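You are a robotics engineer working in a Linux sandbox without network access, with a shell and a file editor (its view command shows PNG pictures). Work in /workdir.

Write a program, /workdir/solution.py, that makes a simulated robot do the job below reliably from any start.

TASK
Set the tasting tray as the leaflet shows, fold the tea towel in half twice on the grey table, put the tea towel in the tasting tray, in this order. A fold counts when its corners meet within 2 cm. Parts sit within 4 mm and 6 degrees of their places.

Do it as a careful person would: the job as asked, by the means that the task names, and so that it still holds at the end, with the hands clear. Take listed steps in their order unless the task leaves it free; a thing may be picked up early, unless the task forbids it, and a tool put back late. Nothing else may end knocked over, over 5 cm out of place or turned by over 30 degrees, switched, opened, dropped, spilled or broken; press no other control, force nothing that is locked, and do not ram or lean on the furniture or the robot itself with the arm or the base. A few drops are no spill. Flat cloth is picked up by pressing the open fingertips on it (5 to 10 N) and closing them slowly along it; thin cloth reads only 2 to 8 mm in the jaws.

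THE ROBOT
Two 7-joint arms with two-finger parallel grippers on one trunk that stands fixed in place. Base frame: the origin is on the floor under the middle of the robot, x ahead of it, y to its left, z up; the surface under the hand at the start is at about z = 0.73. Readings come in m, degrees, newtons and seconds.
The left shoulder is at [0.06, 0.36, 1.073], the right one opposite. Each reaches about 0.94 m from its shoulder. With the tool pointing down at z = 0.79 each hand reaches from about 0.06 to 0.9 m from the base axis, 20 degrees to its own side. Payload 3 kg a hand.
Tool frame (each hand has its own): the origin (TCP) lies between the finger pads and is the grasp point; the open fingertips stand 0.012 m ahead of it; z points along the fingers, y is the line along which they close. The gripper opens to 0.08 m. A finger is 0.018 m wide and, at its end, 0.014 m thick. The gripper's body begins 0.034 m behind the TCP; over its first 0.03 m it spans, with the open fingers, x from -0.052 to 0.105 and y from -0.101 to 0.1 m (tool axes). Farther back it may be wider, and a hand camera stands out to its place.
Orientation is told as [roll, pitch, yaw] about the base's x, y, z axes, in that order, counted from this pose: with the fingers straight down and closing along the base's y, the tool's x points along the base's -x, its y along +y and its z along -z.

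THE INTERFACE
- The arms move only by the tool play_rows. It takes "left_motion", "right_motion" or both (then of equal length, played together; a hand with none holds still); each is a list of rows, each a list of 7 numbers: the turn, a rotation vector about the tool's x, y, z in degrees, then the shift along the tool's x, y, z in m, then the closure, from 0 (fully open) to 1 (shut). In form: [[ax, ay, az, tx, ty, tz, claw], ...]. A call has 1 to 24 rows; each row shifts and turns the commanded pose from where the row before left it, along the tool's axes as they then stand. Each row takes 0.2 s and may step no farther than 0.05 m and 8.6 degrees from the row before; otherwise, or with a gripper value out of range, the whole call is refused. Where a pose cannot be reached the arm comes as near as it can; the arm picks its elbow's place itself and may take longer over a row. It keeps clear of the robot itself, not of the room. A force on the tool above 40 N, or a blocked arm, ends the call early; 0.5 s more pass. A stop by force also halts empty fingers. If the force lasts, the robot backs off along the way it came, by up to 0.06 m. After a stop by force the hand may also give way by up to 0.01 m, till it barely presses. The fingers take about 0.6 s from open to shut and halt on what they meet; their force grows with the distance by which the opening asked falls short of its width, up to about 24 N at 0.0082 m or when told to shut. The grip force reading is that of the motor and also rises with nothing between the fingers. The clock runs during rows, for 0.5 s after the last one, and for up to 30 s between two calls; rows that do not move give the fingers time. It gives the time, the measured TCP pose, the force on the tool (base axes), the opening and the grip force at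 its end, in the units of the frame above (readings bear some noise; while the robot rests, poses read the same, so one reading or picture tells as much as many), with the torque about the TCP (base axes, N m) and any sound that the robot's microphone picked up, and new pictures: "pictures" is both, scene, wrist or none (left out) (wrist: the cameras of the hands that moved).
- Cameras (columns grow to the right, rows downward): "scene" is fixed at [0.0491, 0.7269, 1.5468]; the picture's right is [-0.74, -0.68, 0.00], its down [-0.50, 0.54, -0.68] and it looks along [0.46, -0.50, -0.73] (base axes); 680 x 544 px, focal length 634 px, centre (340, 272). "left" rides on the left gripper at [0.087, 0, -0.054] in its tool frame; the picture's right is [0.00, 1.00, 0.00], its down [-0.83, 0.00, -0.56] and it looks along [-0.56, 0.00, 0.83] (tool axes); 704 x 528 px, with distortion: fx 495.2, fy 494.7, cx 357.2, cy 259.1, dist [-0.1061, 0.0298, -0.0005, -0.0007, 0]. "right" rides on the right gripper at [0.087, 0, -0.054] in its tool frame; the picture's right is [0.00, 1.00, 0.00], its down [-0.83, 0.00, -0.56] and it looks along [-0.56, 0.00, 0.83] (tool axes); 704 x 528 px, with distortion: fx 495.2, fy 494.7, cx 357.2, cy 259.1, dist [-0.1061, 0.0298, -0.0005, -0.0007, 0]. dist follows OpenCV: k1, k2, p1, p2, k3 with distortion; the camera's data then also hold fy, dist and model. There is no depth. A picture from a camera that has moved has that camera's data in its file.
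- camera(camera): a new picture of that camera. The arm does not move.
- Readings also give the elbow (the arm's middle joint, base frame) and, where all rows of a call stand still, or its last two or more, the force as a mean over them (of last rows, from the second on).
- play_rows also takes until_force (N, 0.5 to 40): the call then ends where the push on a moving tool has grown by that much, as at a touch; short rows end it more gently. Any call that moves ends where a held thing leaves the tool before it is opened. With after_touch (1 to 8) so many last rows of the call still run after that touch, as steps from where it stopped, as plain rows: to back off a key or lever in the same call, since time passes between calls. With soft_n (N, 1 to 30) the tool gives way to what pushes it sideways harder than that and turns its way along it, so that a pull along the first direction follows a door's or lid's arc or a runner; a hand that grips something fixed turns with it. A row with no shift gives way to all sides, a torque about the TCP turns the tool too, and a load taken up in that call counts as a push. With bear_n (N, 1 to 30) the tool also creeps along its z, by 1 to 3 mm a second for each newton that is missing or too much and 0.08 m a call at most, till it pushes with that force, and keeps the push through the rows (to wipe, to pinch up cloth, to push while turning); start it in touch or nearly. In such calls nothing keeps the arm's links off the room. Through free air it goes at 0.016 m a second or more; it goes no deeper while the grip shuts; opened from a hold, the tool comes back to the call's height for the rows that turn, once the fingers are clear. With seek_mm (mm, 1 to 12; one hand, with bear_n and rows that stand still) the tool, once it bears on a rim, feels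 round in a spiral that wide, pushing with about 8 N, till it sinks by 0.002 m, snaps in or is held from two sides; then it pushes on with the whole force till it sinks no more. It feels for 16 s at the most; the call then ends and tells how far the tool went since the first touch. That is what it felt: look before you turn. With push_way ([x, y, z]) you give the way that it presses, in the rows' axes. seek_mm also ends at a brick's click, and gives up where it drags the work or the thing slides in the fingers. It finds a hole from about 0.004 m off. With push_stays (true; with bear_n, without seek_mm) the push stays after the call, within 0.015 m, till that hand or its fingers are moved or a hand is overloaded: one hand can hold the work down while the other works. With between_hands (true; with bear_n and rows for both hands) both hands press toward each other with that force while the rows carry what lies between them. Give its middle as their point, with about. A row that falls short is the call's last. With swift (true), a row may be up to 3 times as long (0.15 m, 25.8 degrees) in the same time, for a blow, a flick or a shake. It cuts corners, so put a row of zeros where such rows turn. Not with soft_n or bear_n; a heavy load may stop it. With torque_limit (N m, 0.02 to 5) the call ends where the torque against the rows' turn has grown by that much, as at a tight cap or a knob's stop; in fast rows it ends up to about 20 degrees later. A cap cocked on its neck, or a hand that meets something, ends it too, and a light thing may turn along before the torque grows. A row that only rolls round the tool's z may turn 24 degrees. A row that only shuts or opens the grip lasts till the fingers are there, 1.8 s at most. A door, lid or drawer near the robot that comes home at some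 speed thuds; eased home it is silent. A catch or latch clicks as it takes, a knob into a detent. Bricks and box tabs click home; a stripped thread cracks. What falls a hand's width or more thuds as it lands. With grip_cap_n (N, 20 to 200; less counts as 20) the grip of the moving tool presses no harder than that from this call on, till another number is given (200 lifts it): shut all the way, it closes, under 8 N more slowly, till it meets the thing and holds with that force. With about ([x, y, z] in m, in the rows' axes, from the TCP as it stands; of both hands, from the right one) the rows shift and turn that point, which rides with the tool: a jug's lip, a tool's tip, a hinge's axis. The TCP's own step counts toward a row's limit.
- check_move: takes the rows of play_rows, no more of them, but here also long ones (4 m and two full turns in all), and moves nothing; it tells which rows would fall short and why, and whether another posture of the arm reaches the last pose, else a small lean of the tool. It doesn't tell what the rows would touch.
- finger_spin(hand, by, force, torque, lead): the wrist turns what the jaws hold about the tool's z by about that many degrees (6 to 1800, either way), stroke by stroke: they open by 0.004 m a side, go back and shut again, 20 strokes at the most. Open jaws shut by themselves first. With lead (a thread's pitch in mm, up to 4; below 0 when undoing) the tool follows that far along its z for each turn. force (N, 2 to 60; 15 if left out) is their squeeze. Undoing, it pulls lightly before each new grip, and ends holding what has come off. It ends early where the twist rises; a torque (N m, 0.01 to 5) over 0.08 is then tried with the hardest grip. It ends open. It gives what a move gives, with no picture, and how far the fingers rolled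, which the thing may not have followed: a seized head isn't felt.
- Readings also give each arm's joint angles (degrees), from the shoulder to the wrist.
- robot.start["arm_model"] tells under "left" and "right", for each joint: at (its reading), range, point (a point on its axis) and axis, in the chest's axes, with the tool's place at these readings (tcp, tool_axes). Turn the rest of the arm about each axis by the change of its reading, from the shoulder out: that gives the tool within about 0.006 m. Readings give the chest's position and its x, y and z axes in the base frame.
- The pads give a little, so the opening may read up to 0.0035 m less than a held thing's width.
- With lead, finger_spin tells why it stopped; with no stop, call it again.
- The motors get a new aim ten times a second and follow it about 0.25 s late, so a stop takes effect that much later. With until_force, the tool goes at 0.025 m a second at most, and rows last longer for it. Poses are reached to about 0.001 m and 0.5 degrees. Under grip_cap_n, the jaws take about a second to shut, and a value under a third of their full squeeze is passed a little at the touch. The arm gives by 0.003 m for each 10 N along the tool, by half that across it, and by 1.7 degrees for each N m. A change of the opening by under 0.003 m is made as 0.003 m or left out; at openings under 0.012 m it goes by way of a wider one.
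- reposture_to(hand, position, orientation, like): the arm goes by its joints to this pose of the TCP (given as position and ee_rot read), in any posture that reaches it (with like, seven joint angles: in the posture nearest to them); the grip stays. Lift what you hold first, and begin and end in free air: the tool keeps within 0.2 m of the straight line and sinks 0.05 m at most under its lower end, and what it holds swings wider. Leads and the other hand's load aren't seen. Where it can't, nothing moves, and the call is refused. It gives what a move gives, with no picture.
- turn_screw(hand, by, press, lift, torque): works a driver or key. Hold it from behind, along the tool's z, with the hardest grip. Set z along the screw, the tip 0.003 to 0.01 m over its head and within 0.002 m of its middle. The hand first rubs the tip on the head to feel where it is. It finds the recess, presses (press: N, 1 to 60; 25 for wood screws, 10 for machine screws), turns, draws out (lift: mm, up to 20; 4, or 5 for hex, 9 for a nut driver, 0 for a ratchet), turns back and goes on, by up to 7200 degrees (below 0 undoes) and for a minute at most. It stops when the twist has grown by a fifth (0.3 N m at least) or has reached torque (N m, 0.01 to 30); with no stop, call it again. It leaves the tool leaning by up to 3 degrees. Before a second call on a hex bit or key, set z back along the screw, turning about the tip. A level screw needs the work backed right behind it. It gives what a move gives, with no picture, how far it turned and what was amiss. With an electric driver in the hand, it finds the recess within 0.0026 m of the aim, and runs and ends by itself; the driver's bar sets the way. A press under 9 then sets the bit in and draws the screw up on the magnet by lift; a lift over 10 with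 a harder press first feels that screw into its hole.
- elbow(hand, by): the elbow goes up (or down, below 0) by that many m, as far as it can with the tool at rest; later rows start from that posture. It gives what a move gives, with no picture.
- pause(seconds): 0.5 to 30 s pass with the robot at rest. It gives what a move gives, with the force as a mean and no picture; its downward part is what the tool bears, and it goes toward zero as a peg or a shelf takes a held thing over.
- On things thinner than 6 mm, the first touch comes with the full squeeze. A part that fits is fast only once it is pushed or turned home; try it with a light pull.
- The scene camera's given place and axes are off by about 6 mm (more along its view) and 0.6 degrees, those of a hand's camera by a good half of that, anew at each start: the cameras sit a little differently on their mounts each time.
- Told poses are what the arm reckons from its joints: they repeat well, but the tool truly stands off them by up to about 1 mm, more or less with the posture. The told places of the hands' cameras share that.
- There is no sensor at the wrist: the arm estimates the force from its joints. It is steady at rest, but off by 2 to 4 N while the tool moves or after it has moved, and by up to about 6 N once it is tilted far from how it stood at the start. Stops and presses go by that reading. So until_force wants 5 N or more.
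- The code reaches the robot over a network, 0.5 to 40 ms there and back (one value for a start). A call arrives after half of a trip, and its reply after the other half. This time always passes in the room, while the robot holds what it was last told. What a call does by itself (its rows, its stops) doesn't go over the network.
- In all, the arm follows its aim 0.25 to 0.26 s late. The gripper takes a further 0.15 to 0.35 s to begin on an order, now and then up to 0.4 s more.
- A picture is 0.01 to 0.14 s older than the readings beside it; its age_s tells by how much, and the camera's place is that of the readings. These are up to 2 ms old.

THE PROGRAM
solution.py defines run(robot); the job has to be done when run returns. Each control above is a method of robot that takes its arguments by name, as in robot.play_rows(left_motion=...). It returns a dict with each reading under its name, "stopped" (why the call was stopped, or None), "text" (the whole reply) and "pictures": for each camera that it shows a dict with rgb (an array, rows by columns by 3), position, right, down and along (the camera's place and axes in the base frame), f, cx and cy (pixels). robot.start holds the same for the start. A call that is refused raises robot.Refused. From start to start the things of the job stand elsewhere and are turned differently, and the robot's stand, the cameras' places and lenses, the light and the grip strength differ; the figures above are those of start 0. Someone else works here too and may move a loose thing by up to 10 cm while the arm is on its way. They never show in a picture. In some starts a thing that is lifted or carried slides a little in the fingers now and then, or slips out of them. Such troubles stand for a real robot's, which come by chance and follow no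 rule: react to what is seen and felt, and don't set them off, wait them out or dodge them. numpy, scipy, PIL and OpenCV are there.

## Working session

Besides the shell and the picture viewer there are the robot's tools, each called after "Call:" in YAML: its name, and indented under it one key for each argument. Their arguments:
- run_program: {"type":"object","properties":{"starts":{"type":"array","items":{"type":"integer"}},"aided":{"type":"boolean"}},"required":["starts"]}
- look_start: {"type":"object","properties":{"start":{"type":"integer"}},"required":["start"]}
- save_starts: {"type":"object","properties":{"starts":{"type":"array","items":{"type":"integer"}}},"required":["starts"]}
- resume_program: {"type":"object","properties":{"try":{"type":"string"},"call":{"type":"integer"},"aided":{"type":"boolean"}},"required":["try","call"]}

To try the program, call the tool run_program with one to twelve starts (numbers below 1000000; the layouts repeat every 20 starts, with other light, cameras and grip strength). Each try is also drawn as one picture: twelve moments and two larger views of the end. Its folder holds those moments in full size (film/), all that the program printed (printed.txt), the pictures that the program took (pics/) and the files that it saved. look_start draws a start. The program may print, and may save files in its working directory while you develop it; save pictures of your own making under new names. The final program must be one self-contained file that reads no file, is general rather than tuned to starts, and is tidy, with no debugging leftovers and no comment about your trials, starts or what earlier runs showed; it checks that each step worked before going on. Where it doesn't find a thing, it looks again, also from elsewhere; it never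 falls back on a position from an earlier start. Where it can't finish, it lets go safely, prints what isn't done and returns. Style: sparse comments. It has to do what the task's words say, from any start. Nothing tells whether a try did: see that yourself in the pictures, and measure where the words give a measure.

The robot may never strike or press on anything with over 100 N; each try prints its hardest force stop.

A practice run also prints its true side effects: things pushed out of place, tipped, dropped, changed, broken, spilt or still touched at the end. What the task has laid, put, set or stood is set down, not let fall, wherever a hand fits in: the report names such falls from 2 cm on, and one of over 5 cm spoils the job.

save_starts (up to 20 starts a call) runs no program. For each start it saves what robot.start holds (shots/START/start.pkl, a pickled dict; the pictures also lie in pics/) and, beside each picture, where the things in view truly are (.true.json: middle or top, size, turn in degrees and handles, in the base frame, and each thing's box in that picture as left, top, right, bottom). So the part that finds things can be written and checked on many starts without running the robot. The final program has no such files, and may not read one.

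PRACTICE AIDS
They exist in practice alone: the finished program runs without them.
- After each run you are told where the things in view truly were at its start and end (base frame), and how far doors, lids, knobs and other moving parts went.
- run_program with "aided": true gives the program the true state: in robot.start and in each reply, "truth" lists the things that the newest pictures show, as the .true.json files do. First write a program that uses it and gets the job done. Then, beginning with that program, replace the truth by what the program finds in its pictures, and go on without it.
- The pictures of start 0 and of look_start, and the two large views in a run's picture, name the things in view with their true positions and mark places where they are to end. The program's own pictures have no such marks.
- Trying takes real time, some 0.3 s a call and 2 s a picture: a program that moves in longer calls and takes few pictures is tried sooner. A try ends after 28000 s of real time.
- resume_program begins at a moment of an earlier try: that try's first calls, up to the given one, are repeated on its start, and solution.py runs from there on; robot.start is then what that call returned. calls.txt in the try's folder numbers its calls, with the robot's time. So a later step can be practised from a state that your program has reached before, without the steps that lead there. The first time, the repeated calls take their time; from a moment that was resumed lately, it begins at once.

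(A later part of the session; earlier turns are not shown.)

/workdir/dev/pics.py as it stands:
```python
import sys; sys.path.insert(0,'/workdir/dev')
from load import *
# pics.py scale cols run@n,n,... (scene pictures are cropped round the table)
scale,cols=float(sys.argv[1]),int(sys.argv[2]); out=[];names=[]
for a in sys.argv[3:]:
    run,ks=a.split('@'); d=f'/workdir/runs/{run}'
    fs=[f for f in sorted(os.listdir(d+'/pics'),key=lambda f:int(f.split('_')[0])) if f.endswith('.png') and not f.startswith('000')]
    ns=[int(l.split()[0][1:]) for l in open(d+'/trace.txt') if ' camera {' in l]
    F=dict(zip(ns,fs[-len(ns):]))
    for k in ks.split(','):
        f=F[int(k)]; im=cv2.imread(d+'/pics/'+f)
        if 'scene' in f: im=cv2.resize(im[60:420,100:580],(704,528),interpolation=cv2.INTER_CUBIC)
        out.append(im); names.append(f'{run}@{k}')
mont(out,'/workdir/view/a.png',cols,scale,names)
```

```bash
cd /workdir && for s in 61 64; do echo "== $s"; grep -n -i -m1 "caddy" runs/169_start$s/log.txt | cut -c1-50; awk '/inspect timer|inspect sand/{f=1} f' runs/169_start$s/log.txt | cut -c6-200 | head -40; done
```

```text
== 61
4:  41   20 #11   parts {'cup': (0.35, None), 'bas
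 174 #156   inspect sand timer (array([ 1.3, -0.8,  1.1]), [0.93, 0.69]) 0
 177 #158   parts {'caddy': (0.93, [0.41, -0.022]), 'caddy lid': (0.95, [0.507, -0.107])}
 177 #158  plan caddy 0.64 18 0 -50
 186 #167   grip 0.0384 [-11.1  -1.8  38.7]
 190 #169 TROUBLE the right hand did not arrive (stopped in row 14 (right hand): the held thing left the tool; the commanded pose is now the measured one) {'name': 'leaf caddy', 'centre': [0.536,
 196 #174 tray 0.9 Tray(row=array([ 0.40763369, -0.41295752]), yaw=1.0)
 214 #188   guesses [(0.61, array([ 538., -268.,  751.]), 91), (0.49, array([430.,  49., 767.]), 104), (0.42, array([557.,  35., 753.]), 107), (0.4, array([639.,  71., 752.]), 84), (0.36, array([
 244 #196   tipped 0.73 [ 537. -270.  751.] 91 -22 {'name': 'leaf caddy', 'centre': [0.536, -0.269, 0.75], 'size': [0.039, 0.039, 0.046], 'yaw': 68.0, 'tilt': 90, 'foot_top_z': [0.724, 0.775]}
 244 #196   stand up 5.22 right 56 0.82 -22 -40 [ 0.40414321 -0.21298798  0.73      ]
 257 #200 TROUBLE the fingers met something at the caddy {'name': 'leaf caddy', 'centre': [0.536, -0.269, 0.75], 'size': [0.039, 0.039, 0.046], 'yaw': 68.0, 'tilt': 90, 'foot_top_z': [0.724, 0.77
 264 #205 tray 0.91 Tray(row=array([ 0.40920964, -0.41295501]), yaw=0.5)
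 282 #219   guesses [(0.62, array([ 537., -268.,  752.]), 91), (0.49, array([430.,  49., 766.]), 104), (0.42, array([546.,  36., 758.]), 109), (0.4, array([640.,  72., 752.]), 85), (0.36, array([
 313 #227   tipped 0.74 [ 537. -270.  751.] 91 -21 {'name': 'leaf caddy', 'centre': [0.536, -0.269, 0.75], 'size': [0.039, 0.039, 0.046], 'yaw': 68.0, 'tilt': 90, 'foot_top_z': [0.724, 0.775]}
 313 #227   stand up 5.22 right 56 0.83 -21 -40 [ 0.40746434 -0.21296263  0.73      ]
 326 #231 TROUBLE the fingers met something at the caddy {'name': 'leaf caddy', 'centre': [0.536, -0.269, 0.75], 'size': [0.039, 0.039, 0.046], 'yaw': 68.0, 'tilt': 90, 'foot_top_z': [0.724, 0.77
 333 #236 tray 0.91 Tray(row=array([ 0.4073615 , -0.41294496]), yaw=1.0)
 350 #250   guesses [(0.61, array([ 537., -268.,  752.]), 91), (0.48, array([433.,  54., 753.]), 99), (0.42, array([556.,  35., 753.]), 106), (0.4, array([638.,  71., 753.]), 82), (0.37, array([6
 379 #258   tipped 0.74 [ 537. -270.  751.] 92 -21 {'name': 'leaf caddy', 'centre': [0.536, -0.269, 0.75], 'size': [0.039, 0.039, 0.046], 'yaw': 68.0, 'tilt': 90, 'foot_top_z': [0.724, 0.775]}
 379 #258   stand up 5.07 right 57 0.84 -21 -40 [ 0.40387102 -0.21297542  0.73      ]
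 393 #262 TROUBLE the fingers met something at the caddy {'name': 'leaf caddy', 'centre': [0.536, -0.269, 0.75], 'size': [0.039, 0.039, 0.046], 'yaw': 68.0, 'tilt': 90, 'foot_top_z': [0.724, 0.77
 399 #267 tray 0.9 Tray(row=array([ 0.40708918, -0.41392234]), yaw=1.5)
 417 #281   guesses [(0.6, array([ 538., -268.,  752.]), 92), (0.47, array([432.,  51., 762.]), 104), (0.41, array([556.,  35., 753.]), 106), (0.39, array([640.,  72., 751.]), 84), (0.36, array([
 448 #289   tipped 0.72 [ 537. -270.  752.] 92 -21 {'name': 'leaf caddy', 'centre': [0.536, -0.269, 0.75], 'size': [0.039, 0.039, 0.046], 'yaw': 68.0, 'tilt': 90, 'foot_top_z': [0.724, 0.775]}
 448 #289   stand up 5.27 right 57 0.83 -21 -40 [ 0.40185379 -0.21399088  0.73      ]
 461 #293 TROUBLE the fingers met something at the caddy {'name': 'leaf caddy', 'centre': [0.536, -0.269, 0.75], 'size': [0.039, 0.039, 0.046], 'yaw': 68.0, 'tilt': 90, 'foot_top_z': [0.724, 0.77
 467 #298 tray 0.91 Tray(row=array([ 0.40724104, -0.41391229]), yaw=1.0)
 485 #312   guesses [(0.62, array([ 537., -268.,  753.]), 92), (0.48, array([430.,  50., 764.]), 104), (0.42, array([546.,  35., 758.]), 105), (0.39, array([643.,  76., 747.]), 90), (0.36, array(
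 513 #320   tipped 0.73 [ 537. -269.  751.] 92 -21 {'name': 'leaf caddy', 'centre': [0.536, -0.269, 0.75], 'size': [0.039, 0.039, 0.046], 'yaw': 68.0, 'tilt': 90, 'foot_top_z': [0.724, 0.775]}
 513 #320   stand up 5.26 right 57 0.84 -21 -40 [ 0.40375056 -0.21394275  0.73      ]
 525 #324 TROUBLE the fingers met something at the caddy {'name': 'leaf caddy', 'centre': [0.536, -0.269, 0.75], 'size': [0.039, 0.039, 0.046], 'yaw': 68.0, 'tilt': 90, 'foot_top_z': [0.724, 0.77
 531 #329 tray 0.9 Tray(row=array([ 0.4073929 , -0.41290224]), yaw=1.0)
 548 #343   guesses [(0.61, array([ 537., -268.,  753.]), 89), (0.48, array([431.,  50., 764.]), 104), (0.42, array([547.,  36., 758.]), 76), (0.39, array([640.,  72., 750.]), 85), (0.37, array([
 576 #351   tipped 0.74 [ 537. -269.  751.] 92 -21 {'name': 'leaf caddy', 'centre': [0.536, -0.269, 0.75], 'size': [0.039, 0.039, 0.046], 'yaw': 68.0, 'tilt': 90, 'foot_top_z': [0.724, 0.775]}
 576 #351   stand up 5.1 right 57 0.82 -21 -40 [ 0.40390242 -0.2129327   0.73      ]
 590 #355 TROUBLE the fingers met something at the caddy {'name': 'leaf caddy', 'centre': [0.536, -0.269, 0.75], 'size': [0.039, 0.039, 0.046], 'yaw': 68.0, 'tilt': 90, 'foot_top_z': [0.724, 0.77
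 596 #360 tray 0.91 Tray(row=array([ 0.40754476, -0.41389219]), yaw=1.0)
 615 #374   guesses [(0.62, array([ 537., -268.,  752.]), 91), (0.48, array([431.,  51., 766.]), 105), (0.41, array([639.,  71., 753.]), 84), (0.41, array([556.,  35., 753.]), 106), (0.37, array(
 644 #382   tipped 0.73 [ 537. -269.  752.] 91 -21 {'name': 'leaf caddy', 'centre': [0.536, -0.269, 0.75], 'size': [0.039, 0.039, 0.046], 'yaw': 68.0, 'tilt': 90, 'foot_top_z': [0.724, 0.775]}
 644 #382   stand up 5.03 right 33 -0.45 -201 30 [ 0.40405428 -0.21392265  0.73      ]
 658 #386 TROUBLE the fingers met something at the caddy {'name': 'leaf caddy', 'centre': [0.536, -0.269, 0.75], 'size': [0.039, 0.039, 0.046], 'yaw': 68.0, 'tilt': 90, 'foot_top_z': [0.724, 0.77
== 64
4:  33   21 #11   parts {'cup': (0.35, None), 'bas
 164 #134   inspect sand timer (array([-1.2, -0. ,  0. ]), [1.0, 1.0]) 0
 166 #136   parts {'caddy': (0.6, [0.607, 0.178]), 'caddy lid': (0.95, [0.578, -0.078])}
 166 #136  plan caddy 1.04 -18 0 90
 171 #138 TROUBLE the caddy is not where it was {'name': 'leaf caddy', 'centre': [0.394, -0.096, 0.753], 'size': [0.039, 0.039, 0.046], 'yaw': 142.0, 'tilt': 0, 'foot_top_z': [0.73, 0.776]}
 178 #143 tray 0.91 Tray(row=array([ 0.4118189 , -0.31468968]), yaw=-1.0)
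 193 #157   guesses [(0.44, array([462., 213., 764.]), 100), (0.44, array([454., 211., 769.]), 67), (0.41, array([422., 197., 753.]), 85), (0.39, array([617., 197., 758.]), 49), (0.37, array([577
 222 #165   tipped 0.44 [453. 219. 759.] 81 112 {'name': 'leaf caddy', 'centre': [0.394, -0.096, 0.753], 'size': [0.039, 0.039, 0.046], 'yaw': 142.0, 'tilt': 0, 'foot_top_z': [0.73, 0.776]}
 237 #173   tipped 0.41 [424. 206. 758.] 113 -78 {'name': 'leaf caddy', 'centre': [0.394, -0.096, 0.753], 'size': [0.039, 0.039, 0.046], 'yaw': 142.0, 'tilt': 0, 'foot_top_z': [0.73, 0.776]}
 237 #173   stand up 1.52 left 25 -0.42 -68 30 [ 0.41530939 -0.11472014  0.73      ]
 256 #180   grip 0.0007 [-29.2  -1.8  25. ]
 256 #180 TROUBLE the caddy is not well in the fingers {'name': 'leaf caddy', 'centre': [0.394, -0.096, 0.753], 'size': [0.039, 0.039, 0.046], 'yaw': 142.0, 'tilt': 0, 'foot_top_z': [0.73, 0.776]
 262 #185 tray 0.9 Tray(row=array([ 0.40966704, -0.31267963]), yaw=-1.0)
 280 #199   guesses [(0.5, array([420., 194., 754.]), 77), (0.5, array([425., 192., 752.]), 99), (0.42, array([467., 195., 751.]), 99), (0.39, array([578., 215., 762.]), 94), (0.37, array([608., 
 309 #207   tipped 0.49 [423. 194. 759.] 73 13 {'name': 'leaf caddy', 'centre': [0.394, -0.096, 0.753], 'size': [0.039, 0.039, 0.046], 'yaw': 142.0, 'tilt': 0, 'foot_top_z': [0.73, 0.776]}
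 325 #215   tipped 0.43 [468. 208. 752.] 80 108 {'name': 'leaf caddy', 'centre': [0.394, -0.096, 0.753], 'size': [0.039, 0.039, 0.046], 'yaw': 142.0, 'tilt': 0, 'foot_top_z': [0.73, 0.776]}
 325 #215   stand up 0.62 right 18 -0.29 -168 30 [ 0.41315753 -0.11271009  0.73      ]
 345 #222   grip 0.0044 [-31.1  -2.6  26.1]
 345 #222 TROUBLE the caddy is not well in the fingers {'name': 'leaf caddy', 'centre': [0.394, -0.096, 0.753], 'size': [0.039, 0.039, 0.046], 'yaw': 142.0, 'tilt': 0, 'foot_top_z': [0.73, 0.776]
 354 #228 tray 0.91 Tray(row=array([ 0.41109109, -0.31367711]), yaw=-0.5)
 372 #242   guesses [(0.47, array([416., 196., 756.]), 75), (0.43, array([519., 211., 756.]), 106), (0.39, array([588., 212., 769.]), 116), (0.37, array([617., 201., 756.]), 119), (0.37, array([4
 404 #250   tipped 0.45 [417. 194. 759.] 105 -179 {'name': 'leaf caddy', 'centre': [0.394, -0.096, 0.753], 'size': [0.039, 0.039, 0.046], 'yaw': 142.0, 'tilt': 0, 'foot_top_z': [0.73, 0.776]}
 418 #258   tipped 0.37 [516. 208. 757.] 82 -92 {'name': 'leaf caddy', 'centre': [0.394, -0.096, 0.753], 'size': [0.039, 0.039, 0.046], 'yaw': 142.0, 'tilt': 0, 'foot_top_z': [0.73, 0.776]}
 418 #258   stand up 2.65 right 35 -0.57 1 20 [ 0.4128364  -0.11368473  0.73      ]
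 436 #265   grip 0.003 [-33.6   3.   16.5]
 436 #265 TROUBLE the caddy is not well in the fingers {'name': 'leaf caddy', 'centre': [0.394, -0.096, 0.753], 'size': [0.039, 0.039, 0.046], 'yaw': 142.0, 'tilt': 0, 'foot_top_z': [0.73, 0.776]
 442 #270 tray 0.91 Tray(row=array([ 0.41151514, -0.3156746 ]), yaw=-0.5)
 459 #284   guesses [(0.71, array([398., -95., 751.]), 1), (0.4, array([578., 213., 767.]), 88), (0.39, array([484., 220., 757.]), 85), (0.39, array([616., 193., 756.]), 114), (0.39, array([482.,
 485 #292   tipped 0.73 [396. -96. 754.] 1 -168 {'name': 'leaf caddy', 'centre': [0.394, -0.096, 0.753], 'size': [0.039, 0.039, 0.046], 'yaw': 142.0, 'tilt': 0, 'foot_top_z': [0.73, 0.776]}
 491 #294   parts {'caddy': (0.61, [0.605, 0.179]), 'caddy lid': (0.94, [0.577, -0.078])}
 491 #294  plan caddy 1.03 -18 0 90
 497 #297 TROUBLE the right hand did not arrive (None) {'name': 'leaf caddy', 'centre': [0.394, -0.096, 0.753], 'size': [0.039, 0.039, 0.046], 'yaw': 142.0, 'tilt': 0, 'foot_top_z': [0.73, 0.776]
 500 #300 tray 0.91 Tray(row=array([ 0.40993919, -0.31467209]), yaw=-0.5)
 517 #314   guesses [(0.7, array([398., -95., 751.]), 0), (0.4, array([483., 218., 759.]), 85), (0.4, array([483., 217., 760.]), 84), (0.39, array([579., 215., 764.]), 92), (0.39, array([616., 19
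 545 #322   tipped 0.74 [396. -96. 753.] 1 171 {'name': 'leaf caddy', 'centre': [0.394, -0.096, 0.753], 'size': [0.039, 0.039, 0.046], 'yaw': 142.0, 'tilt': 0, 'foot_top_z': [0.73, 0.776]}
 551 #324   parts {'caddy': (0.61, [0.606, 0.18]), 'caddy lid': (0.95, [0.579, -0.078])}
 551 #324  plan caddy 1.05 -18 0 90
 558 #327 TROUBLE the right hand did not arrive (None) {'name': 'leaf caddy', 'centre': [0.394, -0.096, 0.753], 'size': [0.039, 0.039, 0.046], 'yaw': 142.0, 'tilt': 0, 'foot_top_z': [0.73, 0.776]
 562 #330 tray 0.91 Tray(row=array([ 0.40978733, -0.31466204]), yaw=-1.0)
 576 #344   guesses [(0.65, array([398., -96., 752.]), 1), (0.41, array([614., 194., 755.]), 113), (0.38, array([465., 197., 753.]), 106), (0.38, array([580., 219., 770.]), 43), (0.36, array([485
 607 #352   tipped 0.75 [397. -95. 753.] 1 167 {'name': 'leaf caddy', 'centre': [0.394, -0.096, 0.753], 'size': [0.039, 0.039, 0.046], 'yaw': 142.0, 'tilt': 0, 'foot_top_z': [0.73, 0.776]}
```

```bash
cd /workdir && cat src/25_fallen.py | sed -n 60,103p; sed -n '/def stand_up/,/def set_down\|def run/p' src/40_tray.py | head -120; sed -n '197,201p' runs/169_start61/trace.txt | cut -c1-260
```

```text
def search_pose(views, part, xy, reach):
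    """(score, middle, axis) of the part near this place: random poses, of which the best are varied ever more finely."""
    views = [view for view in views if view.sees(at(xy, 0.025))][:4]
    if len(views) < 2:
        return 0.0, at(xy), UP
    random = np.random.default_rng(0)
    axes = units(random.normal(size=(12000, 3)))
    middles = np.c_[xy[:2] + random.uniform(-reach, reach, (len(axes), 2)),
                    TABLE + lowest(part, axes) + random.exponential(0.004, len(axes))]
    for spread, keep in ((0.003, 300), (0.002, 100), (0.0012, 40), (0.0007, 20), (0.0004, 10), (0.0004, 1)):
        planes = [edge_planes(view, 0.8 * spread * view.focal[0] / np.linalg.norm(view.place - at(xy))) for view in views]
        scores = pose_scores(part, views, planes, middles, axes)
        best = np.argsort(-scores)[:keep]
        picks = np.resize(best, 6 * keep + 500)
        noise = random.normal(size=(2, len(picks), 3)) * spread
        noise[:, :keep] = 0
        axes, middles = units(axes[picks] + 2 * noise[0] / part.height), middles[picks] + noise[1]
        axes, middles = np.r_[axes, -axes], np.r_[middles, middles]
        middles[:, 2] = np.maximum(middles[:, 2], TABLE + lowest(part, axes) - 0.002)
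    return float(scores.max()), middles[0], axes[0]


def sand_down(views, middle, axis):
    """The timer's ends are alike, but the sand lies in the lower bulb."""
    ends = middle + np.outer([-0.019, 0.019], axis)
    lower, upper = np.median([sample(blur(view.rgb, 3), view.project(ends)) @ [1, 0, -1] for view in views], axis=0)
    return axis if lower > upper else -axis


def stray_spots(views, part, grid, count):
    """Small patches in the part's colour that are rich in edges in all views, best first."""
    marks = []
    for view in views:
        rgb, valid = view.chart(grid, 0.025)
        busy = np.hypot(*edge_field(np.log(blur(rgb, 0.8) + 8), valid, 0.8)) ** 2 * part.colour(*hues(blur(rgb, 1)))
        mark = ring_mean(busy, 0, 0.035, grid.cell) - ring_mean(busy, 0.05, 0.07, grid.cell)
        marks.append(np.ma.array(mark, mask=ring_mean(valid, 0, 0.03, grid.cell) < 0.9))
    marks = np.ma.array(marks)
    score = np.ma.median(marks, 0).filled(0) * (marks.count(0) > 1)
    return [grid.xy(index) for value, index in peaks(score, 0.03 / grid.cell, count) if value > 0]


    def stand_up(self, part, stand):
        """Take a tipped part across its upper end, turn it upright and set it on the table."""
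        bench, arms = self.bench, self.arms
        bench.loose.pop(part, None)
        opening = part.grip + 0.014
        ways = [option for hand in HANDS for option in self.ways_to_stand(hand, part, stand, opening)]
        cost, hand, pose, spot, put_yaw = min(ways, key=lambda option: option[0])
        point, axes = pose[:3, 3], pose[:3, :3]
        note("  stand up", round(cost, 2), hand, round(tilt(-axes[:, 2])), round(axes[2, 0], 2), round(heading(axes[:, 1]) - 90), put_yaw, spot)
        if cost > 6:
            raise Trouble(f"the {part.name} lies out of reach")
        bench.park(other_hand(hand))
        arms.opening[hand] = opening
        bench.travel(hand, point - 0.05 * axes[:, 2] + 0.05 * UP, axes, margin=0.02)
        arms.move(hand, point - 0.045 * axes[:, 2], axes, 0.02)
        self.grasp(hand, part, stand, point, axes)
        arms.shift([hand], 0.025 * UP, 0.008)
        self.put_down(spot, put_yaw)
        bench.park("left")

    def recover(self):
        """Set down what is held, get the hands clear and find the tray again."""
        bench, arms = self.bench, self.arms
        if self.holding():
            hand = self.hold.hand
            try:
                self.put_down(self.free_spot(hand), heading(arms.axes(hand)[:, 1]) - 90)
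            except Trouble:
                if self.holding():
                    raise
        if self.hold:
            point, goal = arms.point(self.hold.hand), self.goal(self.hold.part)
            bench.loose[self.hold.part], self.hold = goal if dist(point, goal) < 0.03 else at(point), None
        for hand in HANDS:
            if arms.point(hand)[2] < TABLE + 0.16:
                arms.grip([hand], min(arms.width(hand) + 0.012, 0.08))
                arms.shift([hand], 0.08 * UP, 0.02)
        bench.park("left")
        bench.find_tray()

    def find(self, part):
        """Bring the part's place up to date; returns whether it sits where it belongs."""
        bench = self.bench
        for surveyed in (False, True):
            if part in bench.loose and bench.tray.gap(bench.loose[part]) < 0:
                foot, level = self.inspect(part, bench.loose[part])
                if foot is not None:
                    bench.loose[part] = foot
                    return level and dist(foot, self.goal(part)) < 0.006 and abs(foot[2] - self.goal(part)[2]) < 0.004
            if not surveyed:
                self.survey(part)
        return False

    def recheck(self):
        """Whatever no longer shows in its place counts as loose again."""
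        bench = self.bench
        view = bench.find_tray()
        for part in (CUP_LID, TIMER, CADDY_LID):
            foot = fit_part(view, part, self.goal(part))
            if foot is None or dist(foot, self.goal(part)) > 0.005:
                bench.seated.remove(part)
                bench.loose[part] = self.goal(part)

    def seat(self, part):
        bench, upset = self.bench, False
        for _ in range(10):
            try:
                if upset and part in PROFILES and (stand := self.find_tipped(part)) is not None:
                    self.stand_up(part, stand)
                upset = False
                if self.find(part):
                    del bench.loose[part]
                    bench.seated.append(part)
                    return
                self.set_part(part)
            except Trouble as trouble:
                note("TROUBLE", trouble, self.arms.robot.truth.get(TRUE[part.name]))
                upset = True
                self.recover()
        raise Trouble(f"the {part.name} could not be set")

    def run(self):
#197 250.6 play_rows L[1 [ 0.3  0.2 -0.2] c0.00] p[0.4201 0.4499 1.0999] r[0.  0.1 0.1] f[-0.1 -3.2  1.3] w0.0800 g0 {} 
#198 254.8 play_rows R[18 [-90.3  -8.    5.5] c0.34] p[ 0.592  -0.2889  0.8319] r[-10.6  55.3 -30.8] f[0.4 0.8 0.7] w0.0526 g0 {} 
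#199 255.9 play_rows R[3 [-41.7   5.7  33.2] c0.34] p[ 0.5883 -0.2868  0.7784] r[-10.5  55.3 -30.2] f[0.9 1.1 0.3] w0.0526 g0 {} 
#200 257.3 play_rows R[9 [-0.1 -0.4 44.9] c0.34] p[ 0.584  -0.2851  0.7752] r[-10.   54.2 -29.8] f[0.5 1.1 1.6] w0.0526 g0 {'until_force': 12} stopped in row 4 (right hand): the force on the tool changed by as much as was asked; the commanded pose now lies on 
#201 258.4 play_rows R[1 [0. 0. 0.] c0.19] p[ 0.5839 -0.2853  0.7758] r[-10.   54.8 -29.9] f[-1.7  0.7  4.7] w0.0646 g0 {} 
```

```bash
cd /workdir; grep parts runs/169_start64/log.txt | head -8 | cut -c6-260; python3 dev/pics.py 0.6 2 169_start64@$(grep -E "^#13[3-9].* camera " runs/169_start64/trace.txt | cut -d' ' -f1 | tr -d '#' | tr '\n' ',' | sed 's/,$//') 169_start61@196
```

```text
  21 #11   parts {'cup': (0.35, None), 'basket': (0.35, None), 'cup lid': (0.88, [0.584, 0.077]), 'sand timer': (0.91, [0.493, -0.11]), 'caddy': (0.6, [0.608, 0.179]), 'caddy lid': (0.94, [0.579, -0.077])}
  25 #13   parts {'cup': (0.69, [0.672, -0.095]), 'basket': (0.85, [0.429, 0.022]), 'cup lid': (0.89, [0.586, 0.078]), 'sand timer': (0.9, [0.492, -0.11]), 'caddy': (0.78, [0.398, -0.094]), 'caddy lid': (0.95, [0.58, -0.077])}
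  47 #23   parts {'cup': (0.35, None), 'basket': (0.35, None), 'cup lid': (0.87, [0.587, 0.079]), 'sand timer': (0.93, [0.493, -0.109]), 'caddy': (0.6, [0.609, 0.181]), 'caddy lid': (0.94, [0.58, -0.076])}
  51 #25   parts {'cup': (0.79, [0.672, -0.093]), 'basket': (0.84, [0.43, 0.023]), 'cup lid': (0.89, [0.586, 0.079]), 'sand timer': (0.91, [0.493, -0.109]), 'caddy': (0.81, [0.398, -0.094]), 'caddy lid': (0.95, [0.581, -0.076])}
  80 #52   parts {'basket': (0.92, [0.431, 0.019]), 'cup lid': (0.89, [0.584, 0.076]), 'sand timer': (0.91, [0.493, -0.111]), 'caddy': (0.6, [0.608, 0.178]), 'caddy lid': (0.94, [0.579, -0.078])}
 112 #81   parts {'cup lid': (0.89, [0.586, 0.078]), 'sand timer': (0.92, [0.492, -0.11]), 'caddy': (0.61, [0.607, 0.179]), 'caddy lid': (0.95, [0.579, -0.077])}
 139 #109   parts {'sand timer': (0.93, [0.492, -0.109]), 'caddy': (0.61, [0.607, 0.18]), 'caddy lid': (0.95, [0.578, -0.077])}
 166 #136   parts {'caddy': (0.6, [0.607, 0.178]), 'caddy lid': (0.95, [0.578, -0.078])}
```

View /workdir/view/a.png

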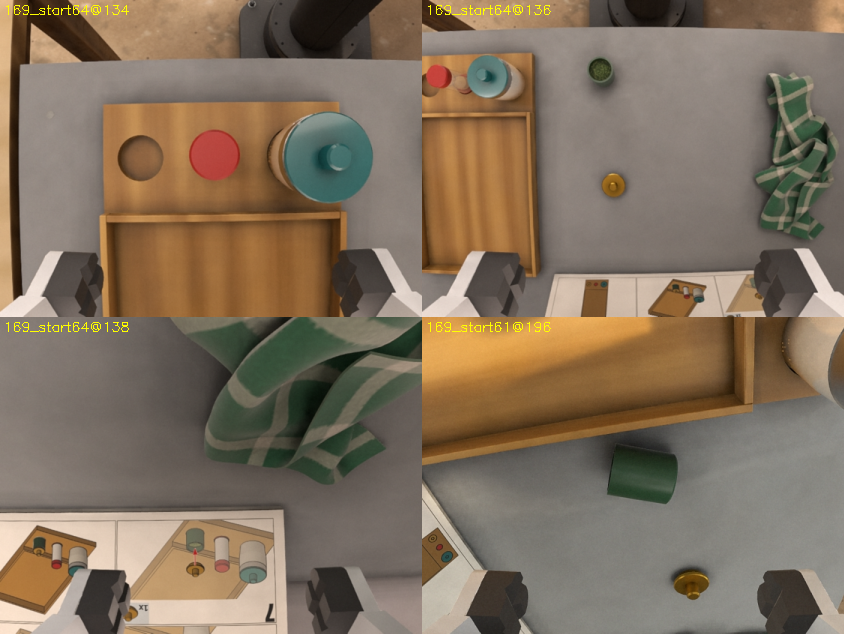

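```bash
cd /workdir && sed -n '/def holding/,/def stand_up/p' src/40_tray.py; sed -n '/^def part_score/,/^def fit_level/p' src/20_parts.py | head -50
```

```text
    def holding(self):
        return self.hold and abs(self.arms.width(self.hold.hand) - self.hold.part.grip) < 0.005

    def check(self, straight=True):
        if not self.holding():
            raise Trouble(f"the {self.hold.part.name} slipped out")
        view = self.arms.look(self.hold.hand)
        if not self.hold.update(view) and straight:
            raise Trouble(f"the {self.hold.part.name} has turned in the fingers")
        self.hold.mask(view)
        return view

    def carry(self, foot, yaw):
        hold = self.hold
        self.bench.travel(hold.hand, *hold.pose_for(foot, yaw), hold.load(0.008), margin=0.006, step=0.03)

    def sight(self, view, part):
        """The middle of the opening that the part goes into."""
        tray = self.bench.tray
        if part.under:
            foot = fit_part(view, part.under, self.goal(part.under))
        else:
            radius = POCKETS[part.pocket][1]
            grid = Grid.around(tray.pocket(part.pocket), radius + 0.016, 0.0007)
            rgb, valid = view.chart(grid, DECK)
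            (score, index), = peaks(ring_score(edge_field(np.log(rgb + 8), valid, 0.8), [radius], grid.cell), 1, 1)
            foot, share = fit_level(view, [(DECK, radius)], at(grid.xy(index)))
            foot = foot if score > 0.25 and share > 0.5 else None
        if foot is None:
            raise Trouble(f"the place for the {part.name} was not seen")
        note("  sight", ((foot[:2] - tray.pocket(part.pocket)) * 1e3).round(1))
        tray.row = tray.row + foot[:2] - tray.pocket(part.pocket)
        return foot[:2]

    def insert(self, xy, yaw):
        """Try the aim, then a ring round it, until the part sinks in."""
        arms, hold = self.arms, self.hold
        part, hand = hold.part, hold.hand
        self.bench.travel(hand, *hold.pose_for(at(xy, part.entry + 0.014), yaw), hold.load(), margin=0.002, step=0.025)
        for offset in SEARCH:
            self.check()
            above, axes = hold.pose_for(at(xy + offset, part.entry + 0.003), yaw)
            if arms.settle(hand, above, axes, 0.01):
                break
            free = arms.force(hand)[2]
            arms.move(hand, above - 0.007 * UP, axes, 0.0025)
            note("  probe", (offset * 1e3).round(1), round((above[2] - arms.point(hand)[2] - 0.003) * 1e3, 1), arms.force(hand))
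            if above[2] - arms.point(hand)[2] > 0.0053 and arms.force(hand)[2] - free < 7:
                home = np.r_[arms.point(hand)[:2], above[2] - 0.003 - part.entry + part.seat]
                if arms.point(hand)[2] > home[2] + 0.008:
                    arms.move(hand, home + 0.004 * UP, axes, 0.005, until_force=12)
                arms.move(hand, home, axes, 0.002, until_force=9)
                note("  home", round((arms.point(hand)[2] - home[2]) * 1e3, 1), arms.force(hand))
                slide = hold.slide
                self.check(straight=False)
                if arms.point(hand)[2] - (hold.slide - slide) < home[2] + min(0.009, part.entry - part.seat - 0.002):
                    return
            arms.move(hand, np.r_[arms.point(hand)[:2], above[2] + 0.002], axes, 0.008)
        raise Trouble(f"the {part.name} does not go in")

    def release(self):
        hand, self.hold = self.hold.hand, None
        self.arms.grip([hand], min(self.arms.width(hand) + 0.012, 0.08))
        self.arms.shift([hand], 0.05 * UP, 0.02)

    def free_spot(self, hand):
        """Bare table beside the tray, in easy reach."""
        bench = self.bench
        spots = [at(bench.tray.spot(ahead, left)) for ahead in np.arange(0, 0.25, 0.03) for left in np.arange(0.17, 0.34, 0.03)]
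        return max(spots, key=lambda p: min(bench.room(p[None]), 0.07)
                   - 0.05 * max(strain(h, p + 0.06 * UP, tool()) for h in {hand, "right"}))

    def put_down(self, spot, yaw):
        hold = self.hold
        self.arms.shift([hold.hand], 0.015 * UP, 0.015)
        self.carry(spot + 0.016 * UP, yaw)
        self.check(straight=False)
        self.arms.move(hold.hand, *hold.pose_for(spot + 0.006 * UP, yaw), step=0.003, until_force=9)
        self.arms.move(hold.hand, *hold.pose_for(spot - 0.002 * UP, yaw), step=0.003, until_force=9)
        self.bench.loose[hold.part] = spot
        self.release()

    def set_part(self, part):
        bench = self.bench
        cost, lean, take_yaw, put_yaw = self.plan("right", part, self.goal(part))
        note(" plan", part.name, round(cost, 2), lean, take_yaw, put_yaw)
        if cost > 3:
            spot = self.free_spot("left")
            other = self.plan("left", part, spot)
            if other[0] < cost - 1:
                bench.park("right")
                self.take("left", part, *other[1:3])
                self.put_down(spot, other[3])
                bench.park("left")
                return
        self.take("right", part, lean, take_yaw)
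        aside = way(put_yaw) * (2 * part.radius - 0.005)
        self.arms.shift(["right"], 0.016 * UP, 0.008)
        self.carry(at(self.goal(part)[:2] + aside, max(part.entry + 0.018, WALL + 0.016)), put_yaw)
        self.insert(self.sight(self.check(), part), put_yaw)
        self.release()
        bench.loose[part] = self.goal(part)

    def find_tipped(self, part):
        """The frame at the part's foot if it lies or leans somewhere, else None."""
        bench = self.bench

        def clear(xy, share):
            return bench.room(at(xy, 0.015)[None], [part, "tray"]) > share * part.radius

        views = [self.overlook(k) for k in range(len(SURVEY))]
        grid = Grid(bench.tray.row - [0.12, 0.25], bench.tray.row + [0.36, 0.6], 0.002)
        spots = [xy for xy in stray_spots(views, part, grid, 16) if clear(xy, 0.3)]
        guesses = sorted((search_pose(views, part, xy, 0.018) for xy in spots[:6]), key=lambda guess: -guess[0])
        note("  guesses", [(round(s, 2), (m * 1e3).round(), round(tilt(a))) for s, m, a in guesses])
        found = []
        for score, middle, _ in guesses:
            settled = len(found) > 1 or any(f[0] > score + 0.1 or dist(f[1], middle) < 0.02 for f in found)
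            if score > 0.33 and clear(middle, 0.6) and not settled:
                views = [bench.look_at("right", middle, 0.23, *turn) for turn in ((-80, 0), (0, 0), (0, 50), (80, 0))]
                score, middle, axis = search_pose(views, part, middle, 0.008)
                found.append((score, middle, sand_down(views, middle, axis) if part is TIMER else axis))
                note("  tipped", round(score, 2), (middle * 1e3).round(), round(tilt(found[-1][2])), round(heading(found[-1][2])), self.arms.robot.truth.get(TRUE[part.name]))
        score, middle, axis = max(found, key=lambda f: f[0], default=(0.0, None, UP))
        if score < 0.38 or not 15 < tilt(axis) < 135:
            return None
        return frame(middle - axis * part.height / 2, Rotation.from_euler("yz", [tilt(axis), heading(axis)], degrees=True).as_matrix())

    def ways_to_stand(self, hand, part, stand, opening):
        """Each as (cost, hand, the tool's frame to take it, where and with what yaw to put it down)."""
        spot = self.free_spot(hand)
        for lean in range(-70, 71, 7):
            cost, put_yaw = self.stance(hand, part, spot, lean, opening, [], slant_grasp)
            for side, roll in product((0, 180), range(-30, 31, 6)):
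                pose = stand @ frame(*slant_grasp(part, np.zeros(3), side + roll, lean))
                extra = self.awkwardness(hand, pose[:3, 3], pose[:3, :3], opening, []) + (hand == "left")
                yield cost + extra + (abs(lean) + abs(roll) + tilt(-pose[:3, 2])) / 200, hand, pose, spot, put_yaw

    def stand_up(self, part, stand):
def part_score(view, part, grid, foot=0.0):
    height, radius = part.face[0]
    rgb, valid = view.chart(grid, foot + height)
    ring = ring_score(edge_field(np.log(rgb + 8), valid, 0.8), [r for h, r in part.face if h == height], grid.cell)
    tint = part.colour(*hues(blur(rgb, 1))) * valid
    return np.maximum(ring, 0) * ramp(ring_mean(tint, 0, radius - 0.001, grid.cell), 0.25, 0.7)


def spot_part(view, part, grid, foot=0.0, count=3):
    """Likely places of a standing part, best first: (score, xy)."""
    return [(s, grid.xy(k)) for s, k in peaks(part_score(view, part, grid, foot), part.radius / grid.cell, count)]


def spot_tray(view, grid, seated=()):
    """The tray by its three pockets, or by the parts that sit in them: (score, tray)."""
    rgb, valid = view.chart(grid, DECK)
    field = edge_field(np.log(rgb + 8), valid, 0.8)
    r, b = hues(rgb)
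    wood = ramp(r, 0.08, 0.18) * ramp(-b, 0.25, 0.4)
    rings = [np.maximum(ring_score(field, [radius], grid.cell), 0) * ring_mean(wood, radius, radius + 0.008, grid.cell)
             for _, radius in POCKETS]
    for k, part in {part.pocket: part for part in seated}.items():
        rings[k] = np.maximum(rings[k], part_score(view, part, grid, part.seat))
    best = (0.0, None)
    yaws = np.arange(-180, 180, 0.5)
    along = np.stack([way(y + 90) for y in yaws])
    near = [blur(cv2.dilate(ring.astype(np.float32), np.ones((5, 5))), 1.5) for ring in rings]
    for score, index in peaks(rings[0], 0.02 / grid.cell, 4):
        rows = grid.xy(index) - POCKETS[0][0] * along
        total = np.cbrt(score * np.prod([grid.read(near[k], rows + POCKETS[k][0] * along) for k in (1, 2)], axis=0))
        k = total.argmax()
        if total[k] > best[0]:
            best = (float(total[k]), Tray(rows[k], float(yaws[k])))
    return best


def outline(circles, towards=None, arc=180, count=64):
    """Points and tangents of circles round the z axis, within `arc` degrees of a heading."""
    angle = np.radians((towards or 0) + np.linspace(-arc, arc, int(count * arc / 180) + 8, endpoint=False))
    radial = np.c_[np.cos(angle), np.sin(angle), 0 * angle]
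    points = [radial * r + UP * h for h, r in circles]
    return np.reshape(points, (-1, 3)), np.tile(np.cross(UP, radial), (len(circles), 1))


def posed(points, pose):
    """A pose is the foot's place and a rotation vector."""
    return Rotation.from_rotvec(pose[3:]).apply(points) + pose[:3]


def fit_outline(view, points, tangents, place, start, slack, held=False):
```

```bash
cd /workdir && sed -n '/def awkwardness/,/def holding/p' src/40_tray.py; grep -n "def is_green" -A3 src/20_parts.py; grep -n "^CADDY = \|^TIMER = " -A2 src/20_parts.py; cat dev/load.py | head -30
```

```text
    def awkwardness(self, hand, point, axes, width, without):
        points = hand_points(width) @ axes.T + point
        gap = min(self.bench.room(points, without), points[:, 2].min() - TABLE + 0.002)
        effort = max(strain(hand, point, axes), strain(hand, point + 0.07 * UP, axes))
        return ramp(gap, 0.016, 0.004) + 10 * ramp(gap, 0.004, -0.02) + effort ** 2 + 10 * ramp(effort, 0.85, 1.2)

    def stance(self, hand, part, foot, lean, width, without, grasp=grasp_pose):
        """The best turn of the hand at this place: (cost, yaw)."""
        return min((self.awkwardness(hand, *grasp(part, foot, yaw, lean), width, without) + abs(yaw) / 300, yaw)
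                   for yaw in range(-100, 101, 10))

    def plan(self, hand, part, goal):
        """(cost, lean, yaw to take it, yaw to put it down); the lean stays, so the part stays upright."""
        foot, options = self.bench.loose[part], []
        stack = [part, part.under, part.under and part.under.under]
        for lean in (0, 10, -10, 18, -18, 26):
            take = self.stance(hand, part, foot, lean, min(part.grip + 0.022, 0.08), stack if foot[2] > TABLE + 0.02 else [part])
            put = self.stance(hand, part, goal, lean, part.grip + 0.012, stack)
            options.append((take[0] + put[0] + abs(lean) / 40, lean, take[1], put[1]))
        return min(options)

    def take(self, hand, part, lean, yaw):
        bench, arms = self.bench, self.arms
        arms.opening[hand] = min(part.grip + 0.022, 0.08)
        place = bench.loose[part]
        point, axes = grasp_pose(part, place, yaw, lean)
        bench.travel(hand, point + 0.075 * UP, axes, margin=0.02)
        view = arms.look(hand)
        foot = fit_part(view, part, place)
        if foot is None or dist(foot, place) > 0.012:
            raise Trouble(f"the {part.name} is not where it was")
        if part is CUP and whiteness(view, part, foot) < 0.2:
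            raise Trouble("this is not the cup")
        point = grasp_pose(part, foot, yaw, lean)[0]
        stopped = arms.move(hand, np.r_[point[:2], foot[2] + part.height + 0.022], axes, 0.025)
        score, xy = spot_part(arms.look(hand), part, Grid.around(foot, 0.04, 0.0007), foot[2] - TABLE, 1)[0]
        if stopped or score < 0.15 or dist(xy, foot) > 0.005:
            raise Trouble(f"the {part.name} has moved")
        self.grasp(hand, part, frame(foot, np.eye(3)), point, axes)

    def grasp(self, hand, part, stand, point, axes):
        """Go in to this pose and grip the part; stand is the frame at its foot."""
        arms = self.arms
        if arms.move(hand, point, axes, 0.005, until_force=12) or arms.settle(hand, point, axes):
            raise Trouble(f"the fingers met something at the {part.name}")
        arms.grip([hand], 0.0)
        hold = Hold(part, hand, arms.look(hand), stand)
        note("  grip", arms.width(hand), (hold.seat[:3, 3] * 1e3).round(1))
        if abs(arms.width(hand) - part.grip) > 0.004:
            raise Trouble(f"the {part.name} is not well in the fingers")
        self.bench.loose.pop(part, None)
        self.hold = hold

    def holding(self):
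20:def is_green(r, b):
21-    return ramp(-r, 0.03, 0.15) * ramp(-b, 0.12, 0.25)
22-
23-
51:TIMER = Part("sand timer", is_red, 0.084, 0.016, ((0.082, 0.0158),), ((0.072, 0.0157), (0.001, 0.0155)),
52-             0.031, 0.064, 1, None, FLOOR, DECK)
53:CADDY = Part("caddy", is_green, 0.046, 0.0195, ((0.046, 0.0195), (0.046, 0.0168)), ((0.0005, 0.019),),
54-             0.0386, 0.026, 2, None, FLOOR, DECK)
55-CADDY_LID = Part("caddy lid", is_brass, 0.024, 0.0196, ((0.008, 0.0196), (0.024, 0.0058)), (),
import sys,os,re,json,cv2,numpy as np
sys.path.insert(0,'/workdir/dev')
from lib import *
from mont import mont
np.set_printoptions(precision=1,suppress=True,linewidth=220)
def nums(s): return np.array([float(x) for x in s.replace(',',' ').split()])
class Shot:
    def view(s):
        j=json.load(open(s.file[:-4]+'.json')); j['rgb']=cv2.imread(s.file)[...,::-1]
        v=View(j,s.lens,s.w,s.mount); v.tcp=v.hand[:3,3]; v.axes=v.hand[:3,:3]; return v
def load(run):
    d=f'/workdir/runs/{run}'
    fs=[f for f in sorted(os.listdir(d+'/pics'),key=lambda f:int(f.split('_')[0])) if f.endswith('.png') and not f.startswith('000')]
    mount={h:np.zeros(6) for h in HANDS}
    log=open(d+'/log.txt').read().splitlines()
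    for l in log:
        m=re.search(r'mount (\w+) \[([^]]*)\]',l)
        if m: mount[m[1]]=nums(m[2])*1e-3
    last={}; out={}
    fs=fs[-sum(' camera {' in l for l in open(d+'/trace.txt')):]
    import pickle
    k=int(run.split('start')[1])
    if os.path.exists(d+'/lens.pkl'): lens=pickle.load(open(d+'/lens.pkl','rb'))
    else:
        class R: start=pickle.load(open(f'/workdir/shots/{k}/start.pkl','rb'))
        lens=Arms(R).lens
    for l in open(d+'/trace.txt'):
        for m in re.finditer(r'([LR])\[\d+ \[[^]]*\] c[\d.]+\] p\[([^]]*)\] r\[([^]]*)\] f\[[^]]*\] w([\d.]+)',l):
            last['left' if m[1]=='L' else 'right']=(nums(m[2]),nums(m[3]),float(m[4]))
        m=re.match(r"#(\d+) [\d.]+ camera \{'camera': '(\w+)'",l)
```

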